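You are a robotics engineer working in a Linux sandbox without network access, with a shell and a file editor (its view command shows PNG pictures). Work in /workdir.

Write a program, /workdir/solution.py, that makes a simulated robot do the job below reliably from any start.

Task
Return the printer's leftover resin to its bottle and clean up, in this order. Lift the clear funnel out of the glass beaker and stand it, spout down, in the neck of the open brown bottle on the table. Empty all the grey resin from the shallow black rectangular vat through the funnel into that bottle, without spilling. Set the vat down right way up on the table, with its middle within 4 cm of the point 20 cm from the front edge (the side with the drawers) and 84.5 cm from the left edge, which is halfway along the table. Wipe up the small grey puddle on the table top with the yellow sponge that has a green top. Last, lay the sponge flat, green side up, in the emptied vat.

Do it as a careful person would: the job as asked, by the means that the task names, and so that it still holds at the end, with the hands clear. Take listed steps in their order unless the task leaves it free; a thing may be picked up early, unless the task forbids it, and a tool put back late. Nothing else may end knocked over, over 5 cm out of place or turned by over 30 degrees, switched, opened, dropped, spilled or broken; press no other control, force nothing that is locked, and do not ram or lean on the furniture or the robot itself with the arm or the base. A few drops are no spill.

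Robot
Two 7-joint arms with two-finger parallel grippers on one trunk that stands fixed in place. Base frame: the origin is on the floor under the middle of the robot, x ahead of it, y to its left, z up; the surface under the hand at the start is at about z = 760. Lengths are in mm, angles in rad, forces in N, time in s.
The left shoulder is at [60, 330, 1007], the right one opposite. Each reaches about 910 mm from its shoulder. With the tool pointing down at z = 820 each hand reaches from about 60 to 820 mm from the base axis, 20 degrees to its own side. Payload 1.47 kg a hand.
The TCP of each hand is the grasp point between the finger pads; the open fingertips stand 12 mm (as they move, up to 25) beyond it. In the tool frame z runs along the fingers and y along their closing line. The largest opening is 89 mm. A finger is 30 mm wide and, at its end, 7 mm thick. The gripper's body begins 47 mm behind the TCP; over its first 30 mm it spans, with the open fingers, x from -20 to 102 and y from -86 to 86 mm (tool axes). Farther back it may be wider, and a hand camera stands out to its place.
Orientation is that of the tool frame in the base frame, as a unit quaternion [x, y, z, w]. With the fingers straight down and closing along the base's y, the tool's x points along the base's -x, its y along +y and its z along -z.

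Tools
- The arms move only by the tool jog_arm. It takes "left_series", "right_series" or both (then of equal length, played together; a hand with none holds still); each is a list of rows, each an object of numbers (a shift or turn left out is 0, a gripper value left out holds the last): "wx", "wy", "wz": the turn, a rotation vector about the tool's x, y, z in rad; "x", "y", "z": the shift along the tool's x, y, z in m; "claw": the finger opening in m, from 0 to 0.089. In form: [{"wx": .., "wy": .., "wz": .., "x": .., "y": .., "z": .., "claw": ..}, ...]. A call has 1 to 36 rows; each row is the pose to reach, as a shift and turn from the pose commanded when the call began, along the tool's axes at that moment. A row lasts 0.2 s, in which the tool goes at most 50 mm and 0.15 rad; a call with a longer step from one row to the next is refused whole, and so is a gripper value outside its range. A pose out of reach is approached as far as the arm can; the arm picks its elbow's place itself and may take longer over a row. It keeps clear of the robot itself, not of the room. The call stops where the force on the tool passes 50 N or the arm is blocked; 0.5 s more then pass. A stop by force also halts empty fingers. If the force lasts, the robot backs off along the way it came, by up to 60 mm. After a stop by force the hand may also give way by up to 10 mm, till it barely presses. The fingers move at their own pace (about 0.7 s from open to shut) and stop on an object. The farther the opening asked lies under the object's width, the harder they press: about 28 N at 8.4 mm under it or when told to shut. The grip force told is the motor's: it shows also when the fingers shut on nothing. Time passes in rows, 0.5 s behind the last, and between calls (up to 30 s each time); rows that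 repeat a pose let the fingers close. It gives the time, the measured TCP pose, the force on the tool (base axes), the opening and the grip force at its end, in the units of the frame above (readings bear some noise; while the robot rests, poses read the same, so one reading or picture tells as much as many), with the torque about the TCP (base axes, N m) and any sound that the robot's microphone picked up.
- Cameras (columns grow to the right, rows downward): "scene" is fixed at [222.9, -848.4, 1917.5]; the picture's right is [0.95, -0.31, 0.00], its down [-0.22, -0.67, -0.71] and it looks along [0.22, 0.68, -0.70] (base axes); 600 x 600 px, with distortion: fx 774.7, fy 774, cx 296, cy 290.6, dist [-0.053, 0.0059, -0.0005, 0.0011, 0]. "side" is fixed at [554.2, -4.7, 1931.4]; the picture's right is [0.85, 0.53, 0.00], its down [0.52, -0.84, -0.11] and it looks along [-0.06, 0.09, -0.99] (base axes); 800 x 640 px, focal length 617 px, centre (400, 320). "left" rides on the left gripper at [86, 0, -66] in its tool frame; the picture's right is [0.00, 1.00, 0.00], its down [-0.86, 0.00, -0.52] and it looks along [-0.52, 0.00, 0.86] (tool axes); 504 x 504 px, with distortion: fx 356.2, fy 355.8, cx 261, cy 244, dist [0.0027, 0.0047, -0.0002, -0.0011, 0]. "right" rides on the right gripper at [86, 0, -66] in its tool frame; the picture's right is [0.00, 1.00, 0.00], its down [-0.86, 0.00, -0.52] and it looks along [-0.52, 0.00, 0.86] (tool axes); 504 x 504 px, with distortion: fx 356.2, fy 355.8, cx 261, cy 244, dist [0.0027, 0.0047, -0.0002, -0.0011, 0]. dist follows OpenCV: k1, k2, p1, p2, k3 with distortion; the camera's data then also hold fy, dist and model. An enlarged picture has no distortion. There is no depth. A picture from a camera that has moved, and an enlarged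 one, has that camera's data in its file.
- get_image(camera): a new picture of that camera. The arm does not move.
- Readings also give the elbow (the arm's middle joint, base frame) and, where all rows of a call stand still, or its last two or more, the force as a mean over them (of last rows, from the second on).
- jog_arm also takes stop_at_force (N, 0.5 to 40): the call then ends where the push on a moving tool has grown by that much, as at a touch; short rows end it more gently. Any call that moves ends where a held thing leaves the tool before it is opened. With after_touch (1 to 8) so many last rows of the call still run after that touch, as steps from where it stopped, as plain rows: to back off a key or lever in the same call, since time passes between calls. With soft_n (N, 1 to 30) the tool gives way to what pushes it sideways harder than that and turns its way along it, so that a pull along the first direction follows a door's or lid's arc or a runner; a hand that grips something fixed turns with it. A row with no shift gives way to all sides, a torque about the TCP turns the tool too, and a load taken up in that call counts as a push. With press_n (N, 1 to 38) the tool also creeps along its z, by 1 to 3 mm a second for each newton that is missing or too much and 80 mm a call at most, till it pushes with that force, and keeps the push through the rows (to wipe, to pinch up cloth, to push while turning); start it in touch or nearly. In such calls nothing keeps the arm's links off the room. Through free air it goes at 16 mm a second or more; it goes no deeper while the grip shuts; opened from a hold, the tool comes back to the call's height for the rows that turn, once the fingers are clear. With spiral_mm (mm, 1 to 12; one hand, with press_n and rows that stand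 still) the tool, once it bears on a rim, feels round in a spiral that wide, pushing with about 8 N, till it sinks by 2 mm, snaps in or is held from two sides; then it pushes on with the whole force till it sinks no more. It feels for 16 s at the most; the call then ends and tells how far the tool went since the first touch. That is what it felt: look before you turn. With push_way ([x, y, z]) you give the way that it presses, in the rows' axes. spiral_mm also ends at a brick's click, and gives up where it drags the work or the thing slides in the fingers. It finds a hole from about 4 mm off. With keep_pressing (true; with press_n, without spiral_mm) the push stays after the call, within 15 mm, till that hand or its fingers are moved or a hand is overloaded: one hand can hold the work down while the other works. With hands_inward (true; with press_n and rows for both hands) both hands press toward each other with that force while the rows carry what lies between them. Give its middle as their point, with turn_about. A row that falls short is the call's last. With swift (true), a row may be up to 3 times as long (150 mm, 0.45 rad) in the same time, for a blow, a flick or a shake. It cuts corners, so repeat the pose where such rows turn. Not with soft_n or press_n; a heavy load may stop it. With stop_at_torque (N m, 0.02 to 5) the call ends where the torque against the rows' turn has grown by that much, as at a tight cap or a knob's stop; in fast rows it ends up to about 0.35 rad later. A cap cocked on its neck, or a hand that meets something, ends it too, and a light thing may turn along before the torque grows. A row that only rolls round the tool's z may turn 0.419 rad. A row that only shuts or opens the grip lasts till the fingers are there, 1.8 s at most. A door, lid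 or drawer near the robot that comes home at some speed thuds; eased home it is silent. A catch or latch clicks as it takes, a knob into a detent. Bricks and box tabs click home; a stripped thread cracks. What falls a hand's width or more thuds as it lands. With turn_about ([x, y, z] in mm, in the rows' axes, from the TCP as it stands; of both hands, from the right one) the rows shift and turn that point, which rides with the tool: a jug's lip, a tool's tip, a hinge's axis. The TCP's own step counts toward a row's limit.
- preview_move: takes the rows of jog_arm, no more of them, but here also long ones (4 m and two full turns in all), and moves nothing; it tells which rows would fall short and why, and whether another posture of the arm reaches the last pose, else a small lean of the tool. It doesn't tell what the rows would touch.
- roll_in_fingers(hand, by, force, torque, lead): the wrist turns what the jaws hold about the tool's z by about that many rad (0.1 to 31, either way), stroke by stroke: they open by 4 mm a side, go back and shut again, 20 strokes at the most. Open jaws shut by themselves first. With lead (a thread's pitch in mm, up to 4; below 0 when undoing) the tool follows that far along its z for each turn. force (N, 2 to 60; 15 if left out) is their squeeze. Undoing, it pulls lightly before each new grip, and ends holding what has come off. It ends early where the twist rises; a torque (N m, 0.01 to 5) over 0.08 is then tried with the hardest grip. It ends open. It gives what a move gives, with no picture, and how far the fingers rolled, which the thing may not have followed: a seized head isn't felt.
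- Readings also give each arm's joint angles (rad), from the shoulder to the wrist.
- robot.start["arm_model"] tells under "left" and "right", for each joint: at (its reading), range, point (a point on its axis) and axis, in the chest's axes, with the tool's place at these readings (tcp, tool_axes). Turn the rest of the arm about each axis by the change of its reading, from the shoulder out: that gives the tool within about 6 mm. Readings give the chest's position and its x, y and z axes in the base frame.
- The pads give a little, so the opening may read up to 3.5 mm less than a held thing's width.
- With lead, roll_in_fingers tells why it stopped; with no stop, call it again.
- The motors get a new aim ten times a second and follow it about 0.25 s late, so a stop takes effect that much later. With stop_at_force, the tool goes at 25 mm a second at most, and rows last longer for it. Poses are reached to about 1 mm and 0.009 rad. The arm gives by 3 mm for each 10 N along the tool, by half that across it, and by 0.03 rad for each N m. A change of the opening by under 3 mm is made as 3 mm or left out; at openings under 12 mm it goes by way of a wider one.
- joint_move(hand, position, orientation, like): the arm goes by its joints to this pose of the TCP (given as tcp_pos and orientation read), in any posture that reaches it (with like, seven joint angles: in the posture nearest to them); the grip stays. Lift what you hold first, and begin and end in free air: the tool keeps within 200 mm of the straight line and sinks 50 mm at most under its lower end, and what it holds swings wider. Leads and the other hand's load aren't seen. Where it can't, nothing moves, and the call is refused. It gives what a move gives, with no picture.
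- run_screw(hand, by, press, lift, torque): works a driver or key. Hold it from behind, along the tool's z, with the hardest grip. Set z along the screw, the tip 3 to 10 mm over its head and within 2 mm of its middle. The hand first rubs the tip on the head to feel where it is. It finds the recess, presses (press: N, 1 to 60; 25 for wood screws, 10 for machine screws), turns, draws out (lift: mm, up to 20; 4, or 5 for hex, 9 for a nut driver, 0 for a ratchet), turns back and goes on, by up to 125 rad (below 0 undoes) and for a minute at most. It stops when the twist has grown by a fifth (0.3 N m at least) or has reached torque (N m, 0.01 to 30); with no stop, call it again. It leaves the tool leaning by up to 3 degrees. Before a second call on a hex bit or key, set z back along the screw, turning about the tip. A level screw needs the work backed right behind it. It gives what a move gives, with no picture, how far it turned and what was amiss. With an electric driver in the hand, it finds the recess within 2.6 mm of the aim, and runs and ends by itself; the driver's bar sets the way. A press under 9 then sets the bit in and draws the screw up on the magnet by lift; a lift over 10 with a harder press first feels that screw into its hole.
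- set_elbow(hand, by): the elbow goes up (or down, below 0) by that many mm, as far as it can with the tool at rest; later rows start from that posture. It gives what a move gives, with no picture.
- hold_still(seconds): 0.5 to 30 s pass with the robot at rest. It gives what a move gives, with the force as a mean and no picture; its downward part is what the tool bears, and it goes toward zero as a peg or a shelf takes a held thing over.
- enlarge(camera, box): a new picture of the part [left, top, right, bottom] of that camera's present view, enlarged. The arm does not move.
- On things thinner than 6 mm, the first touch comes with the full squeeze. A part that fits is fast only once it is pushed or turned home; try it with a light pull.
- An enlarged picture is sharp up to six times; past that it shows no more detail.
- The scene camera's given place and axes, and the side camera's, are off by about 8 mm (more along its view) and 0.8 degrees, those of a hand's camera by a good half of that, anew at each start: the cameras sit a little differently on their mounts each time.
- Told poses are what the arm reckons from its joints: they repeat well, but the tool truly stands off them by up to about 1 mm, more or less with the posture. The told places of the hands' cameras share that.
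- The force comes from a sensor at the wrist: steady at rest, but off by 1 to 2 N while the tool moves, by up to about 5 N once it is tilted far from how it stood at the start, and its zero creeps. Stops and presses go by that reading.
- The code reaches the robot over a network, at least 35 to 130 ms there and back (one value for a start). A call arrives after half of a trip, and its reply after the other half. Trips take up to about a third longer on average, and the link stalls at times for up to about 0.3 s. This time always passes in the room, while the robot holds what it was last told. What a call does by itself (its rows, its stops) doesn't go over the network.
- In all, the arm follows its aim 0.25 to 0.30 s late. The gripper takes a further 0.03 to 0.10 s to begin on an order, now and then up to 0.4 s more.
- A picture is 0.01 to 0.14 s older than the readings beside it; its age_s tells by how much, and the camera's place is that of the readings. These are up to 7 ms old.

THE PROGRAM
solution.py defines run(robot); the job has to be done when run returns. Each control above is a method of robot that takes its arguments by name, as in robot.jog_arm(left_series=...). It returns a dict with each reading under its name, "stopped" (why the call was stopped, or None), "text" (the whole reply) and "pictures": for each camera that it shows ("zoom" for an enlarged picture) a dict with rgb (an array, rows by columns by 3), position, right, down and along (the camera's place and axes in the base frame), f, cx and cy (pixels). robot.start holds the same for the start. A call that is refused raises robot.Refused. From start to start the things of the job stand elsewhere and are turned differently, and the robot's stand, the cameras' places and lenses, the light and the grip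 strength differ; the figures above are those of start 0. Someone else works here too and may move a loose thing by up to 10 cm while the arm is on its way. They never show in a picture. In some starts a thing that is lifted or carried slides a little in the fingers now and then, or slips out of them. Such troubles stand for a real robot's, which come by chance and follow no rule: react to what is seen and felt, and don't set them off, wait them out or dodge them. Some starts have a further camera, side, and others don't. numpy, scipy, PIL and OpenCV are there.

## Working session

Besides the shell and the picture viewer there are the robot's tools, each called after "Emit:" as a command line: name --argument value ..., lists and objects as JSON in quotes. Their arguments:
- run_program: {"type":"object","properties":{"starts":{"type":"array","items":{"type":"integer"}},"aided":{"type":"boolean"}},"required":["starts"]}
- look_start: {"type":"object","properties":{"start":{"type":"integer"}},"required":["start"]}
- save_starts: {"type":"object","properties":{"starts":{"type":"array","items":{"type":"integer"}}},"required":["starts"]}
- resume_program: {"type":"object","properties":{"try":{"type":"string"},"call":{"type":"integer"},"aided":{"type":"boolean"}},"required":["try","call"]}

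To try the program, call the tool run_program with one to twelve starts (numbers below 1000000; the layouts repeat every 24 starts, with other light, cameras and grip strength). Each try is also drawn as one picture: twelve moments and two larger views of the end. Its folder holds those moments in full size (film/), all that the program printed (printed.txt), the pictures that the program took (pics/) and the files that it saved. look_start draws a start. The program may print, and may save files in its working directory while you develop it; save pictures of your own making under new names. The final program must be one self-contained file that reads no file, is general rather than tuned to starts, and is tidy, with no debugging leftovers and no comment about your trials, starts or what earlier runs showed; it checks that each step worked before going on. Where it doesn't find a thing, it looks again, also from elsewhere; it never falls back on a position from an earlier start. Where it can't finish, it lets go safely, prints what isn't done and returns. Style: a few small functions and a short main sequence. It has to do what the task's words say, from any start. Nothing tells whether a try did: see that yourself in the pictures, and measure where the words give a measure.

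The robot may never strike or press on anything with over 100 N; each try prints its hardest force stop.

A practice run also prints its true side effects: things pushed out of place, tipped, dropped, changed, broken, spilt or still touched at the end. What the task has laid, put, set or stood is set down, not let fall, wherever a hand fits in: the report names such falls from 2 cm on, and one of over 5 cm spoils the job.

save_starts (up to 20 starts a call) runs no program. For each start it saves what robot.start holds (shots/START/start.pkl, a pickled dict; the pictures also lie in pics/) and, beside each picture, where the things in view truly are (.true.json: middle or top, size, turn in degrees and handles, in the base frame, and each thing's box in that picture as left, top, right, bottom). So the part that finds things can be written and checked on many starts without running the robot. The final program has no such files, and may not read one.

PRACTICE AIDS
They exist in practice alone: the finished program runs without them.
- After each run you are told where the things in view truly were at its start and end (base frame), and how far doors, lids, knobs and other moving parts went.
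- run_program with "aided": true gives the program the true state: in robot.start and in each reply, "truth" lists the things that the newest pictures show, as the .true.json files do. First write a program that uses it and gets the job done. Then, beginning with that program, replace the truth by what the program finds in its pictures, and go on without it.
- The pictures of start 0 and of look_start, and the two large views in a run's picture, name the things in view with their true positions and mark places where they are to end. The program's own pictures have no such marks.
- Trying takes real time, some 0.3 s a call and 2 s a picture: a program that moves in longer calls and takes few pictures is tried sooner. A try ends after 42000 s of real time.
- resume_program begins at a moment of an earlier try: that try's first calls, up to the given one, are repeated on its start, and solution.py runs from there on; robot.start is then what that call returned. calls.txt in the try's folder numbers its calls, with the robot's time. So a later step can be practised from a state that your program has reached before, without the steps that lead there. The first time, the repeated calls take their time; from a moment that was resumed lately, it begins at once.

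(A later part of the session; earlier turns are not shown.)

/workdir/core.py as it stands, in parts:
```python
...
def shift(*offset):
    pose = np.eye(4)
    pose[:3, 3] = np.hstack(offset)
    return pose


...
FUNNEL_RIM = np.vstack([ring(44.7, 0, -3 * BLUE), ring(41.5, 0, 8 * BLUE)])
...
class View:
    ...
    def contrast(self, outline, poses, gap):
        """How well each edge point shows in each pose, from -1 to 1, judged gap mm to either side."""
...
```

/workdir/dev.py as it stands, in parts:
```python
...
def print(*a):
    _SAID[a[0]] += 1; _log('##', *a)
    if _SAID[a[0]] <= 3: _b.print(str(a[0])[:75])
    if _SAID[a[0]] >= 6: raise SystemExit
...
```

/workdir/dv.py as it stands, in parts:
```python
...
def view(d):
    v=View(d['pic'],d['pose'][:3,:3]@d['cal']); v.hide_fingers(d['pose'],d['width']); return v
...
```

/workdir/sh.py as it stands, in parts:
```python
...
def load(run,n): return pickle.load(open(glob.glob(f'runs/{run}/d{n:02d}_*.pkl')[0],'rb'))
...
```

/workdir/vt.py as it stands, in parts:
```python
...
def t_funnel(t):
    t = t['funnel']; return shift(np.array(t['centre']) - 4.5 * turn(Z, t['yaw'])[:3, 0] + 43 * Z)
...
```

Emit:
run_program --starts '[27,41,47,6,13,1]' --aided true

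```text
start 27: the program ran to its end; ended at 347 s after 109 calls; force stops 0; side effects: none; picture: runs/016_start27/film.png
truly, at the start (base frame, mm): funnel middle [440.0, 245.0, 831.0], turned -90.0 degrees; resin vat middle [473.0, -195.0, 773.0], turned 21.0 degrees; grey resin bottle middle [607.0, 155.0, 844.0], turned 143.0 degrees; table top top [582.0, -137.0, 760.0], turned -90.0 degrees; sponge middle [451.0, 141.0, 776.0]; vat top [473.0, -195.0, 764.0], turned 21.0 degrees; lamp swing arm middle [682.0, -370.0, 1241.0], turned to 80.0 degrees (shut 0.0, open 80.0)
truly, at the end (base frame, mm): funnel middle [606.0, 151.0, 933.0], turned -97.0 degrees; resin vat middle [389.0, -141.0, 773.0], turned -27.0 degrees; grey resin bottle middle [607.0, 155.0, 844.0], turned 143.0 degrees; table top top [582.0, -137.0, 760.0], turned -90.0 degrees; sponge middle [393.0, -141.0, 778.0]; vat top [389.0, -141.0, 764.0], turned -27.0 degrees; wash tub lid middle [515.0, -412.0, 852.0], turned -90.0 degrees; alcohol wash tub middle [515.0, -412.0, 802.0], turned -90.0 degrees; spray trigger middle [621.0, -366.0, 924.0], turned to -0.0 degrees (shut 0.0, open 26.0); lab beaker middle [439.0, 252.0, 807.0], turned -91.0 degrees; clean paper towel middle [535.0, -628.0, 760.0], its own corners [[436.0, -526.0, 760.0], [444.0, -736.0, 760.0], [633.0, -730.0, 760.0], [626.0, -520.0, 760.0]], 100% lying open
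truly, parts that move: lamp swing arm turns from 0 (shut) to 80 (open) degrees: 80 at the start, 80 to 80 on the way, 80 at the end; easel back leg turns from 0 (shut) to 34 (open) degrees: -0 at the start, -0 to -0 on the way, -0 at the end; spray trigger turns from 0 (shut) to 26 (open) degrees: -0 at the start, -0 to -0 on the way, -0 at the end; right vat clamp turns from 0 (shut) to 90 (open) degrees: 0 at the start, 0 to 0 on the way, 0 at the end; left table drawer slides from 0 (shut) to 330 (open) mm: 0 at the start, 0 to 0 on the way, 0 at the end; printer home button slides from 0 (shut) to 2 (open) mm: -0 at the start, -0 to -0 on the way, -0 at the end; printer power switch slides from 0 (shut) to 9 (open) mm: -0 at the start, -0 to -0 on the way, -0 at the end; printer print button slides from 0 (shut) to 2 (open) mm: -0 at the start, -0 to -0 on the way, -0 at the end
Done.

start 41: the program ran to its end; ended at 853 s after 250 calls; force stops 0; side effects: sponge is still touched; sponge doesn't lie flat; picture: runs/016_start41/film.png
truly, at the start (base frame, mm): funnel middle [490.0, 246.0, 831.0], turned -90.0 degrees; resin vat middle [513.0, -183.0, 773.0], turned 175.0 degrees; grey resin bottle middle [669.0, 134.0, 844.0], turned -180.0 degrees; table top top [633.0, -136.0, 760.0], turned -90.0 degrees; sponge middle [556.0, 140.0, 776.0]; vat top [513.0, -183.0, 764.0], turned 175.0 degrees
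truly, at the end (base frame, mm): funnel middle [669.0, 130.0, 933.0], turned -90.0 degrees; resin vat middle [436.0, -138.0, 773.0], turned 154.0 degrees; grey resin bottle middle [669.0, 134.0, 844.0], turned -180.0 degrees; table top top [633.0, -136.0, 760.0], turned -90.0 degrees; sponge middle [388.0, -162.0, 1045.0]; vat top [436.0, -138.0, 764.0], turned 154.0 degrees; wash tub lid middle [565.0, -412.0, 852.0], turned -90.0 degrees; alcohol wash tub middle [565.0, -412.0, 802.0], turned -90.0 degrees; plastic scraper middle [612.0, -4.0, 765.0], turned -117.0 degrees; lab beaker middle [487.0, 252.0, 807.0], turned -91.0 degrees; printed plaque middle [653.0, 541.0, 844.0], turned -121.0 degrees
truly, parts that move: lamp swing arm turns from 0 (shut) to 80 (open) degrees: 80 at the start, 80 to 80 on the way, 80 at the end; easel back leg turns from 0 (shut) to 34 (open) degrees: -0 at the start, -0 to -0 on the way, -0 at the end; right vat clamp turns from 0 (shut) to 90 (open) degrees: 0 at the start, 0 to 0 on the way, 0 at the end; printer power switch slides from 0 (shut) to 9 (open) mm: -0 at the start, -0 to -0 on the way, -0 at the end; printer print button slides from 0 (shut) to 2 (open) mm: -0 at the start, -0 to -0 on the way, -0 at the end; printer clean button slides from 0 (shut) to 2 (open) mm: -0 at the start, -0 to -0 on the way, -0 at the end; spray trigger turns from 0 (shut) to 26 (open) degrees: -0 at the start, -0 to -0 on the way, -0 at the end; printer home button slides from 0 (shut) to 2 (open) mm: -0 at the start, -0 to -0 on the way, -0 at the end
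Looking again: the vat is not to be seen where it should be
Looking again: the vat is not to be seen where it should be
Looking again: the vat is not to be seen where it should be

start 47: the program ran to its end; ended at 472 s after 147 calls; force stops 0; side effects: none; picture: runs/016_start47/film.png
truly, at the start (base frame, mm): funnel middle [490.0, 296.0, 831.0], turned -90.0 degrees; resin bottle top [689.0, 209.0, 764.0], turned -98.0 degrees; resin vat middle [545.0, -132.0, 773.0], turned -162.0 degrees; grey resin bottle middle [689.0, 209.0, 844.0], turned -98.0 degrees; table top top [633.0, -86.0, 760.0], turned -90.0 degrees; sponge middle [570.0, 198.0, 776.0]; vat top [545.0, -132.0, 764.0], turned -162.0 degrees; lab beaker middle [490.0, 302.0, 807.0], turned -90.0 degrees
truly, at the end (base frame, mm): funnel middle [688.0, 205.0, 933.0], turned -101.0 degrees; resin bottle top [689.0, 209.0, 764.0], turned -98.0 degrees; resin vat middle [435.0, -92.0, 773.0], turned 155.0 degrees; grey resin bottle middle [689.0, 209.0, 844.0], turned -98.0 degrees; table top top [633.0, -86.0, 760.0], turned -90.0 degrees; sponge middle [434.0, -96.0, 778.0]; vat top [435.0, -92.0, 764.0], turned 155.0 degrees; wash tub lid middle [565.0, -362.0, 852.0], turned -90.0 degrees; lab beaker middle [489.0, 301.0, 807.0], turned -91.0 degrees; alcohol wash tub middle [565.0, -362.0, 802.0], turned -90.0 degrees; clean paper towel middle [585.0, -578.0, 760.0], its own corners [[486.0, -476.0, 760.0], [494.0, -686.0, 760.0], [684.0, -680.0, 760.0], [676.0, -470.0, 760.0]], 100% lying open
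truly, parts that move: spray trigger turns from 0 (shut) to 26 (open) degrees: -0 at the start, -0 to -0 on the way, -0 at the end; lamp swing arm turns from 0 (shut) to 80 (open) degrees: 80 at the start, 80 to 80 on the way, 80 at the end; left table drawer slides from 0 (shut) to 330 (open) mm: 0 at the start, 0 to 0 on the way, 0 at the end; easel back leg turns from 0 (shut) to 34 (open) degrees: -0 at the start, -0 to -0 on the way, -0 at the end; right vat clamp turns from 0 (shut) to 90 (open) degrees: 0 at the start, 0 to 0 on the way, 0 at the end; printer power switch slides from 0 (shut) to 9 (open) mm: -0 at the start, -0 to -0 on the way, -0 at the end; printer print button slides from 0 (shut) to 2 (open) mm: -0 at the start, -0 to -0 on the way, -0 at the end; printer clean button slides from 0 (shut) to 2 (open) mm: -0 at the start, -0 to -0 on the way, -0 at the end
Looking again: the funnel is not to be seen where it should be
Done.

start 6: the program ran to its end; ended at 352 s after 110 calls; force stops 0; side effects: none; picture: runs/016_start6/film.png
truly, at the start (base frame, mm): funnel middle [490.0, 296.0, 831.0], turned -90.0 degrees; resin bottle top [644.0, 199.0, 764.0], turned -5.0 degrees; resin vat middle [532.0, -140.0, 773.0], turned 20.0 degrees; grey resin bottle middle [644.0, 199.0, 844.0], turned -5.0 degrees; table top top [633.0, -86.0, 760.0], turned -90.0 degrees; sponge middle [330.0, 272.0, 776.0]; vat top [532.0, -140.0, 764.0], turned 20.0 degrees
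truly, at the end (base frame, mm): funnel middle [644.0, 195.0, 933.0], turned -95.0 degrees; resin bottle top [644.0, 199.0, 764.0], turned -5.0 degrees; resin vat middle [434.0, -92.0, 773.0], turned -24.0 degrees; grey resin bottle middle [644.0, 199.0, 844.0], turned -5.0 degrees; table top top [633.0, -86.0, 760.0], turned -90.0 degrees; sponge middle [431.0, -89.0, 778.0]; vat top [434.0, -92.0, 764.0], turned -24.0 degrees; wash tub lid middle [565.0, -362.0, 852.0], turned -90.0 degrees; lab beaker middle [490.0, 301.0, 807.0], turned -93.0 degrees; alcohol wash tub middle [565.0, -362.0, 802.0], turned -90.0 degrees; clean paper towel middle [585.0, -578.0, 760.0], its own corners [[486.0, -476.0, 760.0], [494.0, -686.0, 760.0], [684.0, -680.0, 760.0], [676.0, -470.0, 760.0]], 100% lying open
truly, parts that move: spray trigger turns from 0 (shut) to 26 (open) degrees: -0 at the start, -0 to -0 on the way, -0 at the end; lamp swing arm turns from 0 (shut) to 80 (open) degrees: 80 at the start, 80 to 80 on the way, 80 at the end; left table drawer slides from 0 (shut) to 330 (open) mm: 0 at the start, 0 to 0 on the way, 0 at the end; easel back leg turns from 0 (shut) to 34 (open) degrees: -0 at the start, -0 to -0 on the way, -0 at the end; printer clean button slides from 0 (shut) to 2 (open) mm: -0 at the start, -0 to -0 on the way, -0 at the end; printer home button slides from 0 (shut) to 2 (open) mm: -0 at the start, -0 to -0 on the way, -0 at the end; printer carriage slides from -88 (shut) to 55 (open) mm: -0 at the start, -0 to -0 on the way, -0 at the end; printer power switch slides from 0 (shut) to 9 (open) mm: -0 at the start, -0 to -0 on the way, -0 at the end
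Done.

start 13: the program ran to its end; ended at 357 s after 111 calls; force stops 0; side effects: none; picture: runs/016_start13/film.png
truly, at the start (base frame, mm): funnel middle [540.0, 245.0, 831.0], turned -90.0 degrees; resin vat middle [533.0, -231.0, 773.0], turned -3.0 degrees; grey resin bottle middle [785.0, -86.0, 844.0], turned -59.0 degrees; table top top [682.0, -137.0, 760.0], turned -90.0 degrees; sponge middle [406.0, 213.0, 776.0]; vat top [533.0, -231.0, 764.0], turned -3.0 degrees
truly, at the end (base frame, mm): funnel middle [783.0, -90.0, 933.0], turned -123.0 degrees; resin vat middle [482.0, -144.0, 773.0], turned -24.0 degrees; grey resin bottle middle [785.0, -86.0, 844.0], turned -59.0 degrees; table top top [682.0, -137.0, 760.0], turned -90.0 degrees; sponge middle [480.0, -143.0, 778.0]; vat top [482.0, -144.0, 764.0], turned -24.0 degrees; wash tub lid middle [615.0, -412.0, 852.0], turned -90.0 degrees
truly, parts that move: left table drawer slides from 0 (shut) to 330 (open) mm: 0 at the start, 0 to 0 on the way, 0 at the end; printer print button slides from 0 (shut) to 2 (open) mm: -0 at the start, -0 to -0 on the way, -0 at the end; printer clean button slides from 0 (shut) to 2 (open) mm: -0 at the start, -0 to -0 on the way, -0 at the end; printer home button slides from 0 (shut) to 2 (open) mm: -0 at the start, -0 to -0 on the way, -0 at the end; easel back leg turns from 0 (shut) to 34 (open) degrees: -0 at the start, -0 to -0 on the way, -0 at the end; spray trigger turns from 0 (shut) to 26 (open) degrees: -0 at the start, -0 to -0 on the way, -0 at the end; lamp swing arm turns from 0 (shut) to 80 (open) degrees: 80 at the start, 80 to 80 on the way, 80 at the end; right vat clamp turns from 0 (shut) to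 90 (open) degrees: 0 at the start, 0 to 0 on the way, 0 at the end
Done.

start 1: the program ran to its end; ended at 362 s after 111 calls; force stops 0; side effects: none; picture: runs/016_start1/film.png
truly, at the start (base frame, mm): funnel middle [540.0, 296.0, 831.0], turned -90.0 degrees; resin vat middle [607.0, -162.0, 773.0], turned 162.0 degrees; grey resin bottle middle [783.0, -30.0, 844.0], turned 145.0 degrees; table top top [683.0, -86.0, 760.0], turned -90.0 degrees; sponge middle [684.0, 201.0, 776.0]; vat top [607.0, -162.0, 764.0], turned 162.0 degrees
truly, at the end (base frame, mm): funnel middle [781.0, -34.0, 934.0], turned -110.0 degrees; resin vat middle [480.0, -92.0, 773.0], turned -165.0 degrees; grey resin bottle middle [783.0, -30.0, 844.0], turned 145.0 degrees; table top top [683.0, -86.0, 760.0], turned -90.0 degrees; sponge middle [485.0, -88.0, 778.0]; vat top [480.0, -92.0, 764.0], turned -165.0 degrees; wash tub lid middle [615.0, -362.0, 852.0], turned -90.0 degrees; lab beaker middle [541.0, 301.0, 807.0], turned -91.0 degrees
truly, parts that move: spray trigger turns from 0 (shut) to 26 (open) degrees: -0 at the start, -0 to -0 on the way, -0 at the end; easel back leg turns from 0 (shut) to 34 (open) degrees: -0 at the start, -0 to -0 on the way, -0 at the end; lamp swing arm turns from 0 (shut) to 80 (open) degrees: 80 at the start, 80 to 80 on the way, 80 at the end; right vat clamp turns from 0 (shut) to 90 (open) degrees: 0 at the start, 0 to 0 on the way, 0 at the end; printer power switch slides from 0 (shut) to 9 (open) mm: -0 at the start, -0 to -0 on the way, -0 at the end; middle table drawer slides from 0 (shut) to 330 (open) mm: 0 at the start, 0 to 0 on the way, 0 at the end; lamp button slides from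 0 (shut) to 2 (open) mm: -0 at the start, -0 to -0 on the way, -0 at the end; printer print button slides from 0 (shut) to 2 (open) mm: -0 at the start, -0 to -0 on the way, -0 at the end
Done.
```

```bash
cd /workdir && grep -v '^  [lr] ' runs/016_start41/log.txt | cut -c1-170 | tail -90
```

```text
look 48 approach 
    fit locate sponge [556. 138. 759.] yaw-179 tilt0 q0.80 d [-2.  1. -1.] ERR [ 3. -1. -1.]
look 49 approach 
    fit locate sponge [551. 139. 761.] yaw-179 tilt0 q0.58 d [ 4. -1.  1.] ERR [-2. -0.  1.]
look 50 approach 
    fit locate sponge [549. 139. 760.] yaw-179 tilt0 q0.37 d [2. 0. 0.] ERR [-4. -0.  0.]
look 51 look_past_load spo[ 392 -165 1043] tNone
    fit locate vat [ 435. -137.  760.] yaw-26 tilt0 q0.37 d [-4. -1.  0.] ERR [-1.  1.  0.]
## Looking again: the vat is not to be seen where it should be
look 52 survey spo[551 139 776] tNone
    cal [ 3.6  1.5 -4.7] q0.53
look 53 survey 
    cal [ 3.6  1.5 -4.7] q0.43
look 54 survey 
    cal [ 3.   2.1 -5.3] q0.75
look 55 survey 
    cal [ 2.6 -2.5  5.8] q0.35
look 56 survey 
    cal [-2.2 -0.3  8.6] q0.65
    edges [0.8, 0.93]
    fit survey corner [235. 709. 760.] yaw0 tilt0 q0.81 d  
    fit survey funnel [578. 247. 875.] yaw-1 tilt16 q0.15 d  ERR [ -91.  113. -101.]
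    fit survey funnel [893. 313. 977.] yaw1 tilt16 q0.18 d  ERR [224. 178.   1.]
    fit survey bottle [674. 138. 928.] yaw0 tilt0 q0.47 d  ERR [5. 4. 0.]
    fit survey vat [ 437. -137.  760.] yaw-26 tilt0 q0.72 d  ERR [1. 1. 0.]
    fit survey sponge [551. 140. 762.] yaw2 tilt0 q0.88 d  ERR [0. 1. 2.]
    fit survey puddle [534. 138. 760.] yaw0 tilt0 q0.61 d  
look 57 approach 
    fit locate sponge [551. 139. 763.] yaw-178 tilt0 q0.78 d [0. 1. 3.] ERR [ 0. -0.  3.]
look 58 approach 
    fit locate sponge [550. 139. 762.] yaw-179 tilt0 q0.58 d [ 1. -0.  2.] ERR [-1. -0.  2.]
look 59 approach 
    fit locate sponge [548. 139. 761.] yaw-179 tilt0 q0.38 d [ 2. -0.  1.] ERR [-3.  0.  1.]
look 60 look_past_load spo[ 386 -162 1043] tNone
    fit locate vat [ 435. -137.  760.] yaw-26 tilt0 q0.41 d [-1. -1.  0.] ERR [-1.  1.  0.]
## Looking again: the vat is not to be seen where it should be
look 61 survey spo[551 139 776] tNone
    cal [ 3.3  1.6 -4.6] q0.76
look 62 survey 
    cal [ 3.7  1.5 -4.7] q0.59
look 63 survey 
    cal [ 3.1  1.8 -5.1] q0.72
look 64 survey 
    cal [-1.5 -0.6  8. ] q0.53
look 65 survey 
    cal [ 2.2 -3.1  4.5] q0.40
    edges [0.55, 0.93]
    fit survey corner [236. 708. 760.] yaw0 tilt0 q0.78 d  
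    fit survey funnel [676. 130. 875.] yaw-0 tilt11 q0.34 d  ERR [   7.   -5. -101.]
    fit survey funnel [249.  98. 980.] yaw0 tilt8 q0.14 d  ERR [-420.  -36.    4.]
    fit survey bottle [674. 136. 928.] yaw0 tilt0 q0.49 d  ERR [5. 2. 0.]
    fit survey vat [ 440. -137.  760.] yaw-25 tilt0 q0.66 d  ERR [4. 1. 0.]
    fit survey sponge [552. 140. 761.] yaw2 tilt0 q0.90 d  ERR [1. 1. 1.]
    fit survey puddle [533. 138. 760.] yaw0 tilt0 q0.59 d  
look 66 approach 
    fit locate sponge [550. 139. 764.] yaw-178 tilt0 q0.77 d [2. 1. 4.] ERR [-1. -0.  4.]
look 67 approach 
    fit locate sponge [549. 139. 762.] yaw-178 tilt0 q0.58 d [ 1. -0.  2.] ERR [-2. -0.  2.]
look 68 approach 
    fit locate sponge [548. 139. 761.] yaw-178 tilt0 q0.38 d [ 2. -0.  1.] ERR [-3.  0.  1.]
look 69 look_past_load spo[ 389 -162 1043] tNone
    fit locate vat [ 435. -137.  760.] yaw-26 tilt0 q0.36 d [-5. -2.  0.] ERR [-1.  1.  0.]
## Looking again: the vat is not to be seen where it should be
look 70 survey spo[551 139 776] tNone
    cal [ 3.5  1.8 -4.6] q0.68
look 71 survey 
    cal [ 3.5  2.  -4.5] q0.65
look 72 survey 
    cal [ 3.2  2.3 -5.2] q0.75
look 73 survey 
    cal [-1.6 -0.7  9.5] q0.39
look 74 survey 
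    cal [-1.7 -0.4  8.7] q0.47
    edges [0.63, 0.93]
    fit survey corner [236. 709. 760.] yaw-0 tilt0 q0.77 d  
    fit survey funnel [723. 124. 876.] yaw-1 tilt16 q0.25 d  ERR [  54.  -11. -100.]
    fit survey funnel [802. 232. 981.] yaw-0 tilt12 q0.34 d  ERR [133.  97.   5.]
    fit survey bottle [674. 137. 928.] yaw0 tilt0 q0.48 d  ERR [5. 3. 0.]
    fit survey vat [ 435. -136.  760.] yaw-25 tilt0 q0.69 d  ERR [-1.  2.  0.]
    fit survey sponge [552. 140. 761.] yaw2 tilt0 q0.88 d  ERR [1. 1. 1.]
    fit survey puddle [713. 255. 760.] yaw0 tilt0 q0.51 d  
look 75 approach 
    fit locate sponge [553. 139. 760.] yaw-178 tilt0 q0.79 d [-1.  2.  0.] ERR [ 2. -0.  0.]
look 76 approach 
    fit locate sponge [550. 139. 762.] yaw-178 tilt0 q0.58 d [ 3. -0.  2.] ERR [-1.  0.  2.]
look 77 approach 
    fit locate sponge [548. 139. 761.] yaw-178 tilt0 q0.39 d [ 2. -0.  1.] ERR [-3.  0.  1.]
look 78 look_past_load spo[ 388 -162 1045] tNone
    fit locate vat [ 435. -137.  760.] yaw-26 tilt0 q0.39 d [ 0. -1.  0.] ERR [-1.  1.  0.]
## Looking again: the vat is not to be seen where it should be
```

```bash
cd /workdir && grep -v '^  [lr] ' runs/016_start47/log.txt | cut -c1-170 | head -70; cat sh.py; cat dv.py
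```

```text
look 1 survey fun[490 296 831] t0 res[ 545 -132  773] t0 gre[689 209 844] t0 spo[570 198 776] tNone
    cal [-1.8 -2.4  2.3] q0.76
look 2 survey 
    cal [-1.4 -2.6  1.6] q0.49
look 3 survey 
    cal [-1.5 -1.8  2.9] q0.66
look 4 survey 
    cal [-6.5  3.1  6. ] q0.54
look 5 survey 
    cal [-6.3  3.4  6.2] q0.49
    edges [0.6, 0.93]
    fit survey corner [241. 755. 760.] yaw-0 tilt0 q0.76 d  
    fit survey funnel [492. 295. 871.] yaw0 tilt2 q0.94 d  ERR [ 2. -6. -3.]
    fit survey funnel [510. 262. 976.] yaw0 tilt12 q0.49 d  ERR [ 20. -38. 102.]
    fit survey bottle [690. 205. 928.] yaw0 tilt0 q0.68 d  ERR [ 1. -4.  0.]
    fit survey vat [ 548. -130.  760.] yaw18 tilt0 q0.73 d  ERR [3. 2. 0.]
    fit survey sponge [569. 194. 764.] yaw-4 tilt0 q0.85 d  ERR [-1. -4.  4.]
    fit survey puddle [410. 102. 760.] yaw0 tilt0 q0.98 d  
look 6 approach 
    fit locate funnel [491. 301. 873.] yaw-5 tilt1 q0.87 d [-1.  6. -1.] ERR [ 1.  1. -1.]
look 7 approach 
    fit locate funnel [489. 301. 874.] yaw-5 tilt1 q0.84 d [-2. -0.  0.] ERR [-1.  0.  0.]
look 8 approach 
    fit locate funnel [489. 300. 873.] yaw-5 tilt1 q0.77 d [ 0. -1. -1.] ERR [-1. -1. -1.]
look 9 stand_funnel fun[ 688  200 1004] t0
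    fit stand_funnel funnel [ 688.  203. 1045.] yaw-6 tilt0 q0.62 d [-1. -2. -2.] ERR [-0. -2. -2.]
    fit stand_funnel funnel [ 689.  203. 1045.] yaw-13 tilt0 q0.62 d [-1. -2. -2.] ERR [ 0. -2. -2.]
    fit locate bottle [690. 209. 928.] yaw0 tilt0 q0.65 d [-0.  5.  0.] ERR [1. 0. 0.]
look 10 stand_funnel fun[ 689  205 1006] t1
    fit stand_funnel funnel [ 690.  210. 1048.] yaw-11 tilt1 q0.62 d [-0.  1.  0.] ERR [-0.  0. -1.]
    fit stand_funnel funnel [ 691.  209. 1047.] yaw-10 tilt1 q0.62 d [ 1.  0. -0.] ERR [ 1. -0. -2.]
    fit locate bottle [690. 210. 928.] yaw0 tilt0 q0.65 d [0. 0. 0.] ERR [1. 1. 0.]
look 11 put fun[688 205 933] t1
    fit locate funnel [689. 210. 976.] yaw-11 tilt0 q0.84 d [-0.  0. -0.] ERR [0. 0. 0.]
look 12 approach 
    fit locate vat [ 548. -135.  760.] yaw18 tilt0 q0.69 d [-1. -5.  0.] ERR [ 3. -3.  0.]
look 13 approach 
    fit locate vat [ 546. -133.  760.] yaw18 tilt0 q0.59 d [-2.  3.  0.] ERR [ 1. -1.  0.]
look 14 approach 
    fit locate vat [ 544. -131.  760.] yaw19 tilt0 q0.67 d [-1.  2.  0.] ERR [-1.  1.  0.]
look 15 check_vat_grip res[ 546 -134  892] t1
    fit vat_slide vat [ 545. -134.  879.] yaw19 tilt0 q0.90 d [-1. -1. -1.] ERR [-1. -0.  0.]
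look 16 check_vat_grip res[ 435  -91 1021] t1
    fit vat_slide vat [ 435.  -92. 1007.] yaw-11 tilt1 q0.85 d [-0. -1. -1.] ERR [-0. -1. -0.]
look 17 check_vat_grip res[ 599  108 1020] t1
    fit vat_slide vat [ 598.  107. 1007.] yaw-11 tilt0 q0.84 d [-1. -1. -1.] ERR [-1. -1. -0.]
    fit locate funnel [554. 192. 981.] yaw-11 tilt11 q0.15 d [-130.  -43.    5.] ERR [-135.  -17.    5.]
## Looking again: the funnel is not to be seen where it should be
look 18 survey res[436 -92 773] t0
    cal [-1.8 -2.1  1.6] q0.54
look 19 survey 
    cal [-1.8 -2.3  1.6] q0.52
look 20 survey 
    cal [-1.5 -1.8  1.7] q0.72
look 21 survey 
    cal [-5.9  3.   6.2] q0.46
look 22 survey 
    cal [-2.3  1.5  3. ] q0.37
    edges [0.69, 0.94]
    fit survey corner [240. 757. 760.] yaw-0 tilt0 q0.77 d  
    fit survey funnel [644. 157. 876.] yaw0 tilt12 q0.41 d  ERR [ -45.  -52. -100.]
    fit survey funnel [771. 233. 978.] yaw0 tilt6 q0.48 d  ERR [82. 24.  2.]
    fit survey bottle [752. 344. 928.] yaw0 tilt0 q0.43 d  ERR [ 63. 135.   0.]
    fit survey vat [438. -91. 760.] yaw-24 tilt0 q0.72 d  ERR [2. 1. 0.]
    fit survey sponge [569. 195. 764.] yaw-4 tilt0 q0.81 d  ERR [-1. -3.  4.]
    fit survey puddle [411. 102. 760.] yaw0 tilt0 q0.98 d  
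look 23 approach 
    fit locate vat [435. -96. 760.] yaw-24 tilt0 q0.69 d [-0. -6.  0.] ERR [-1. -4.  0.]
look 24 approach 
    fit locate vat [434. -94. 760.] yaw-24 tilt0 q0.69 d [-2.  2.  0.] ERR [-2. -2.  0.]
import sys,glob,pickle,numpy as np,cv2
def load(run,n): return pickle.load(open(glob.glob(f'runs/{run}/d{n:02d}_*.pkl')[0],'rb'))
if __name__=='__main__':
    run=sys.argv[1]; ns=eval(sys.argv[2]); box=eval(sys.argv[3]) if len(sys.argv)>3 else None
    cols=int(sys.argv[4]) if len(sys.argv)>4 else min(4,len(ns)); W=min(504,1400//cols)
    ims=[]
    for n in ns:
        im=load(run,n)['pic']['rgb']
        if box: im=im[box[1]:box[3],box[0]:box[2]]
        im=cv2.resize(im,(W,int(W*im.shape[0]/im.shape[1])),interpolation=cv2.INTER_CUBIC).copy()
        cv2.putText(im,str(n),(4,16),0,.55,(255,255,0),2); ims.append(im)
    while len(ims)%cols: ims.append(ims[0]*0)
    cv2.imwrite('v/a.png',np.vstack([np.hstack(ims[i:i+cols]) for i in range(0,len(ims),cols)])[...,::-1])
from core import *
from sh import load
import glob,pickle
np.set_printoptions(precision=1, suppress=True, linewidth=200)
from vt import t_funnel,t_bottle,t_vat,t_sponge
def view(d):
    v=View(d['pic'],d['pose'][:3,:3]@d['cal']); v.hide_fingers(d['pose'],d['width']); return v
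def draw(view, model, pose, z=2, col=(0,255,255), im=None):
    if im is None:
        im = np.nan_to_num(np.exp(view.colour) - 10, nan=0); im = (255 * (np.clip(im,0,255) / 255) ** .7).astype(np.uint8)[..., ::-1]
        im = cv2.resize(im, None, fx=z, fy=z, interpolation=cv2.INTER_CUBIC)
    c = view.contrast(model, pose[None], 1.0)[0]
    for u, v, s in zip(*view.pixels(pose, model[:, :3]), c):
        if np.isfinite(s): cv2.circle(im, (int(round(u * z + (z - 1) / 2)), int(round(v * z + (z - 1) / 2))), 2, col if s > .3 else (255, 0, 255), -1)
    return im
def looks(pat='*',runs='01[2-9]*'):
    for f in sorted(glob.glob(f'runs/{runs}/d*_{pat}.pkl')): yield f[5:-4],pickle.load(open(f,'rb'))
```

```bash
cd /workdir && python sh.py 016_start41 '[51,60,69,78,50,52,53,54]' && cp v/a.png v/b.png && python sh.py 016_start47 '[17,18,19,20,21,22,26,27,28]' 0 3; grep -v '^  [lr] ' runs/016_start47/log.txt | cut -c1-170 | sed -n 70,100p
```

```text
    fit locate vat [434. -94. 760.] yaw-24 tilt0 q0.69 d [-2.  2.  0.] ERR [-2. -2.  0.]
look 25 approach 
    fit locate vat [435. -92. 760.] yaw-25 tilt0 q0.74 d [-1.  2.  0.] ERR [-1. -0.  0.]
look 26 check_vat_grip res[434 -93 892] t1
    fit vat_slide vat [434. -93. 879.] yaw-24 tilt0 q0.82 d [-1.  1. -1.] ERR [-0. -0.  0.]
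look 27 check_vat_grip res[ 435  -90 1020] t1
    fit vat_slide vat [ 435.  -89. 1007.] yaw-11 tilt0 q0.86 d [-1.  1. -2.] ERR [ 0.  1. -0.]
look 28 check_vat_grip res[ 641  339 1020] t1
    fit vat_slide vat [ 641.  340. 1007.] yaw-11 tilt1 q0.78 d [-1.  1. -1.] ERR [-0.  1. -0.]
    fit locate funnel [690. 209. 977.] yaw-11 tilt1 q0.91 d [ 1. -0.  1.] ERR [ 1. -0.  1.]
look 29 empty_vat res[ 654  294 1033] t14
    fit vat_slide vat [ 654.  297. 1021.] yaw-34 tilt15 q0.80 d [-1.  1. -1.] ERR [-0.  3.  1.]
look 30 empty_vat res[ 704  289 1049] t30
    fit vat_slide vat [ 707.  294. 1038.] yaw-66 tilt30 q0.78 d [-0.  1. -1.] ERR [3. 5. 2.]
look 31 empty_vat res[ 724  268 1065] t45
    fit vat_slide vat [ 731.  273. 1056.] yaw-84 tilt46 q0.70 d [-0.  1. -1.] ERR [7. 5. 4.]
look 32 empty_vat res[ 714  246 1079] t64
    fit vat_slide vat [ 725.  249. 1073.] yaw-89 tilt65 q0.75 d [-0.  2. -1.] ERR [11.  3.  7.]
look 33 empty_vat res[ 684  232 1082] t87
    fit vat_slide vat [ 697.  234. 1081.] yaw-75 tilt88 q0.67 d [-0.  2. -1.] ERR [13.  2. 13.]
look 34 drains 
look 35 drains 
look 36 drains 
look 37 drains 
look 38 drains 
look 39 put res[436 -90 773] t0
    fit locate vat [436. -91. 760.] yaw-25 tilt0 q0.64 d [ 0. -0.  0.] ERR [-0. -1.  0.]
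look 40 approach 
    fit locate sponge [571. 195. 764.] yaw-4 tilt0 q0.92 d [3. 0. 4.] ERR [ 1. -3.  4.]
look 41 approach 
    fit locate sponge [570. 197. 759.] yaw-4 tilt0 q0.85 d [-1.  1. -1.] ERR [ 0. -1. -1.]
```

View /workdir/v/b.png

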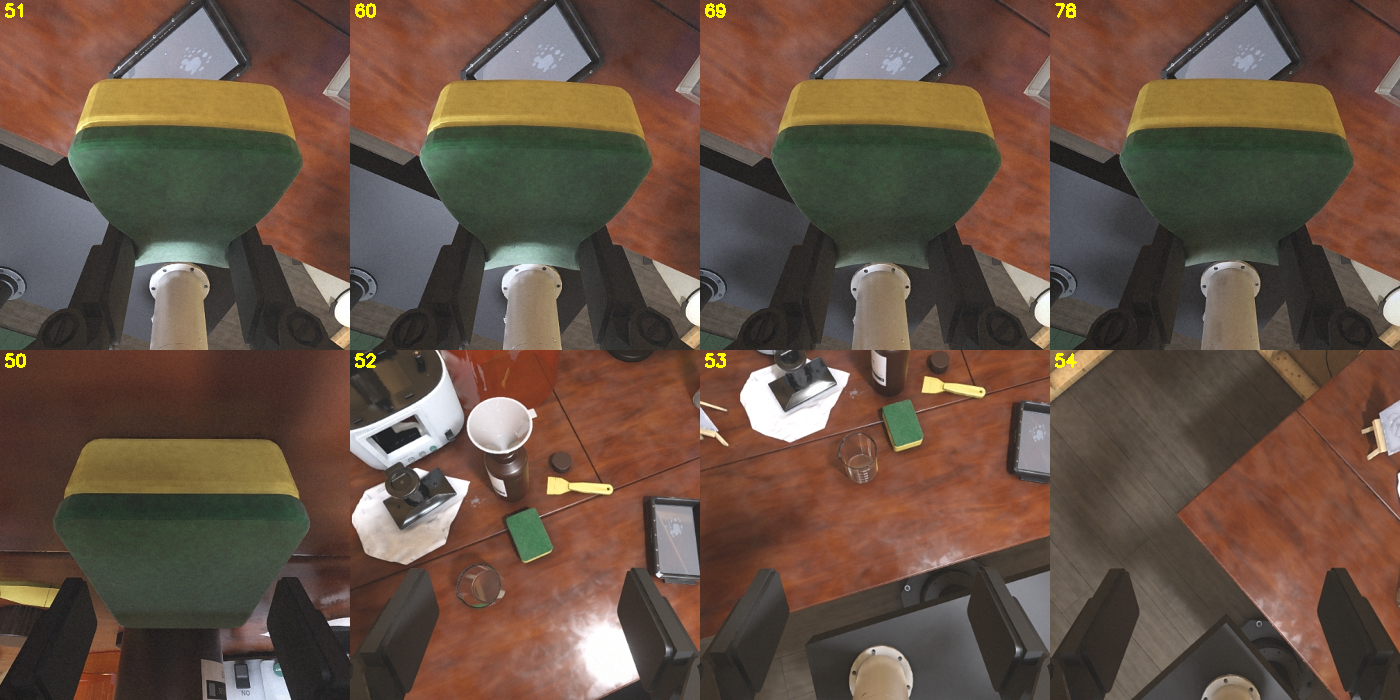

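View /workdir/v/a.png

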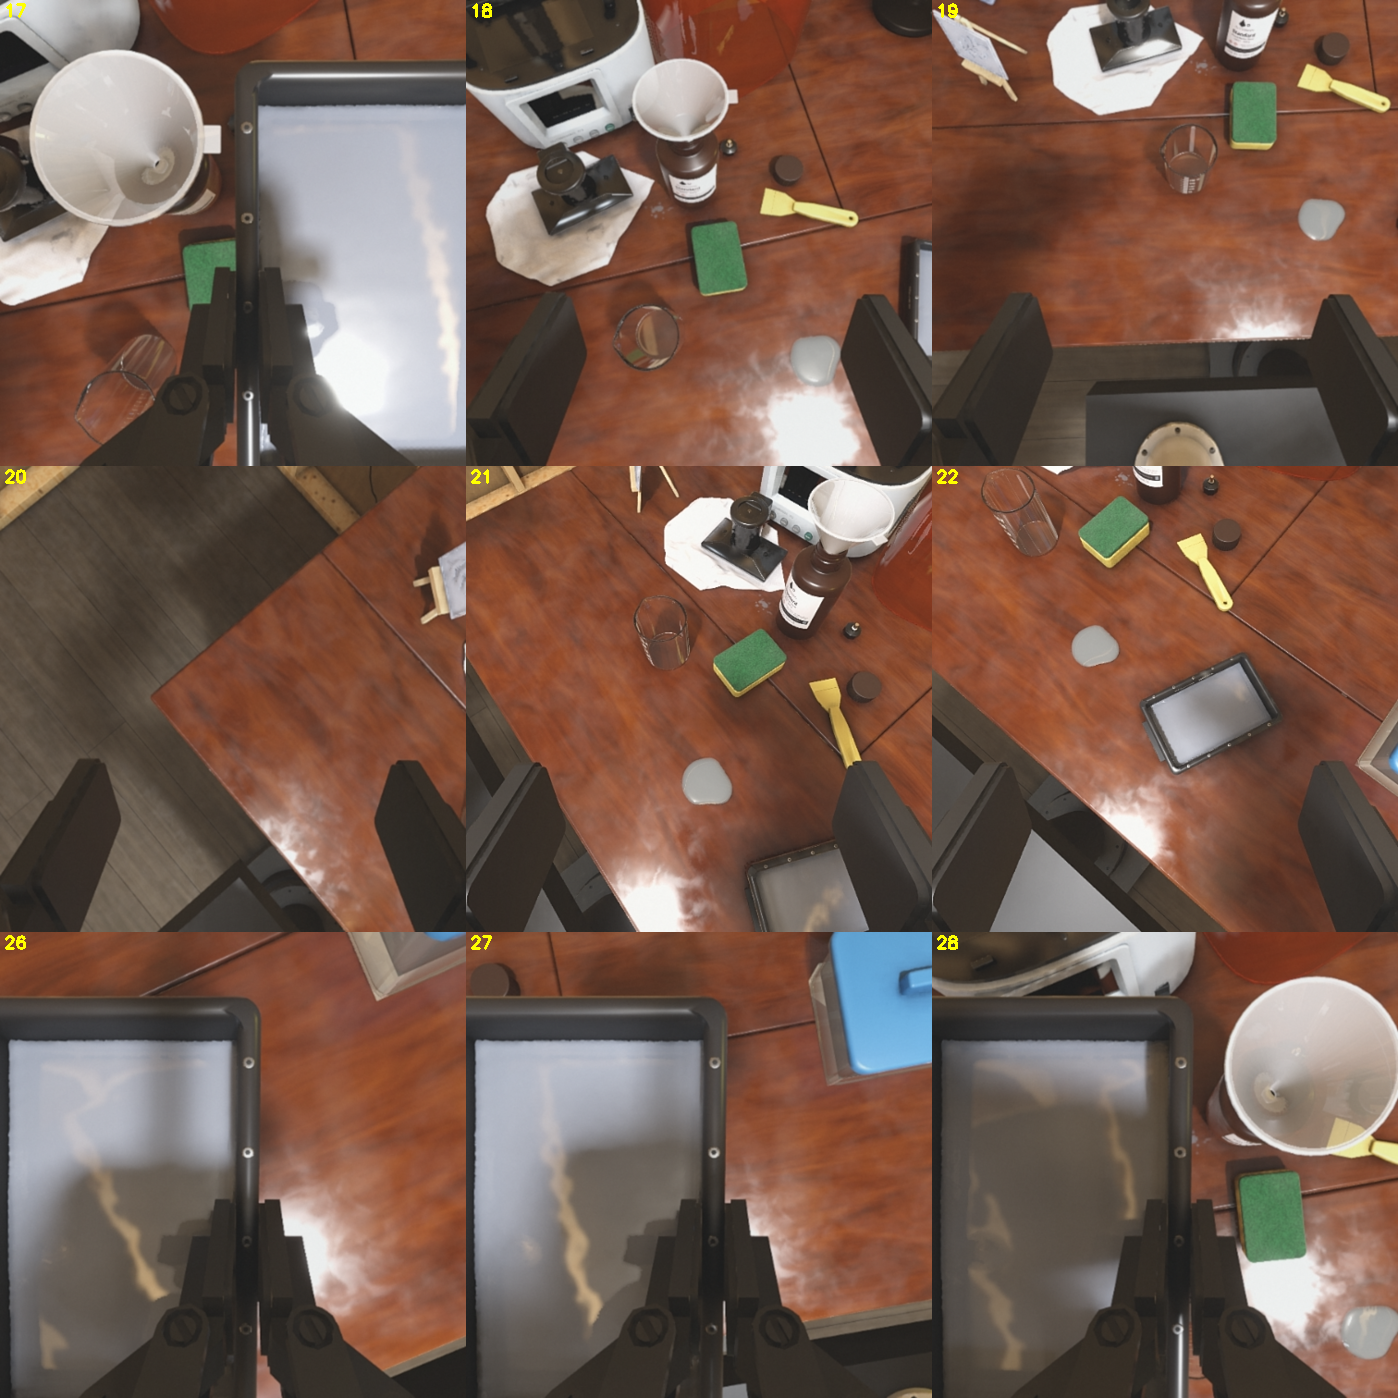

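```bash
cd /workdir && cat ts2.py; cat vt.py | head -30; cat > tf.py <<'E'
from dv import *
d=load('016_start47',17); v=view(d); P=t_funnel(d['truth']['funnel']) if 0 else None
import inspect; print(inspect.getsource(t_funnel))
P=shift(689,210,976)
for g in (5,3.5,2.5,1.6,1,.6):
    c=v.contrast(FUNNEL_RIM,P[None],g)[0]; print(g,np.nanmean(c[:48]).round(2),np.nanmean(c[48:]).round(2))
E
python tf.py
```

```text
from ts import *
def fit3(outline, views, guess, spread, count=30000, pivot=None, coarse=5, blur=0, avoid=None, bias=.25):
    random = np.random.default_rng(0)
    spread = np.array(spread, float)
    pivot = guess if pivot is None else pivot
    fine = max(blur, min(norm(view.eye - place(guess)) for view in views) / 300)
    offsets = random.uniform(-1, 1, (count, 6)) * spread
    offsets[:1000] *= 0.1
    for gap in np.geomspace(max(coarse, fine), fine, 10):
        poses = np.tile(np.eye(4), (len(offsets), 1, 1))
        poses[:, :3, 3] = offsets[:, :3]
        poses[:, :3, :3] = Rotation.from_rotvec(offsets[:, 3:], degrees=True).as_matrix()
        poses = pivot @ poses @ inv(pivot) @ guess
        scores = np.concatenate([sum(np.nansum(view.contrast(outline, batch, gap) - bias, axis=1).clip(0) for view in views)
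                                 for batch in np.array_split(poses, len(poses) // 4000 + 1)])
        if avoid is not None: scores[norm(poses[:,:2,3]-avoid[:2],axis=1)<70]=-1
        top = np.argsort(-scores)[:40]
        tries = offsets[top].repeat(30, 0) + 0.4 * np.minimum(gap, spread) * random.normal(size=(1200, 6))
        offsets = np.r_[offsets[top], np.clip(tries, -spread, spread)]
    seen = [view.contrast(outline, poses[top[:1]], 1.5 * fine) for view in views]
    return poses[top[0]], max(np.nansum(s)/max(np.isfinite(s).sum(),len(outline)/3,40) for s in seen), np.nansum(seen) / max(np.isfinite(seen).sum(), 40)
if __name__=='__main__':
    S=sets(per=2)[int(sys.argv[1])::2]
    for tag,fs in S:
        views,T=data(fs); o=tag[4:]
        for name in ('funnel','bottle','vat','sponge'):
            try: t=TF[name](T)
            except KeyError: o+=' | %s -'%name; continue
            if name=='bottle' and 'funnel' in T and T['funnel']['centre'][2]>900: continue
            sh=SHAPES[name]; G=shift(550,50,t[2,3])
            P,q,qq=fit3(sh.outline,views,G,(350,400,*sh.freedom),40000+700*sh.freedom[3])
            F,f,ff=fit3(sh.outline,views,G,(350,400,*sh.freedom),40000+700*sh.freedom[3],avoid=place(t))
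            o+=' | %s e%3.0f q%.2f/%.2f F%.2f/%.2f'%(name[:3],norm(place(P)-place(t)),q,qq,f,ff)
        print(o,flush=True)
import pickle, glob, time, numpy as np, cv2
from vis import *
from tools import ld, start, truth, mont
from rs import RUNS
np.set_printoptions(precision=1, suppress=True, linewidth=200)
def pose_of(r, s):
    T = shift(r[s + '_tcp_pos']); T[:3, :3] = Rotation.from_quat(r[s + '_orientation']).as_matrix(); return T
def draw(view, model, pose, z=2, col=(0,255,255), im=None):
    if im is None:
        im = np.nan_to_num(np.exp(view.colour) - 10, nan=0); im = (255 * (np.clip(im,0,255) / 255) ** .7).astype(np.uint8)[..., ::-1]
        im = cv2.resize(im, None, fx=z, fy=z, interpolation=cv2.INTER_CUBIC)
    c = view.contrast(model, pose[None], 1.5)[0]
    for u, v, s in zip(*view.pixels(pose, model[:, :3]), c):
        if np.isfinite(s): cv2.circle(im, (int(round(u * z + (z - 1) / 2)), int(round(v * z + (z - 1) / 2))), 2, col if s > .3 else (255, 0, 255), -1)
    return im
def calibrate(pairs):
    views = []
    for p, T in pairs:
        v = View(p, T); v.matrix = v.matrix @ T; v.eye = apply(inv(T), v.eye); views.append(v)
    T, q = fit(FINGERS, views, np.eye(4), (14, 14, 14, 0, 0, 0))
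    return -place(T), q

import os
CAL = pickle.load(open('cal.pkl', 'rb')) if os.path.exists('cal.pkl') else {}
def mk(r, d): return View(d['pic'], d['pose'], d['width'], CAL[r, d['side']])
def t_funnel(t):
    t = t['funnel']; return shift(np.array(t['centre']) - 4.5 * turn(Z, t['yaw'])[:3, 0] + 43 * Z)
def t_bottle(t): return shift(np.array(t['grey resin bottle']['centre']) + 84 * Z)
def t_vat(t):
    t = t['resin vat']; return shift(np.array(t['centre']) - 13.2 * Z) @ turn(Z, t['yaw'])
def t_funnel(t):
    t = t['funnel']; return shift(np.array(t['centre']) - 4.5 * turn(Z, t['yaw'])[:3, 0] + 43 * Z)

5 0.85 -0.72
3.5 0.87 -0.27
2.5 0.64 -0.14
1.6 0.34 -0.09
1 0.26 -0.12
0.6 0.21 -0.14
```

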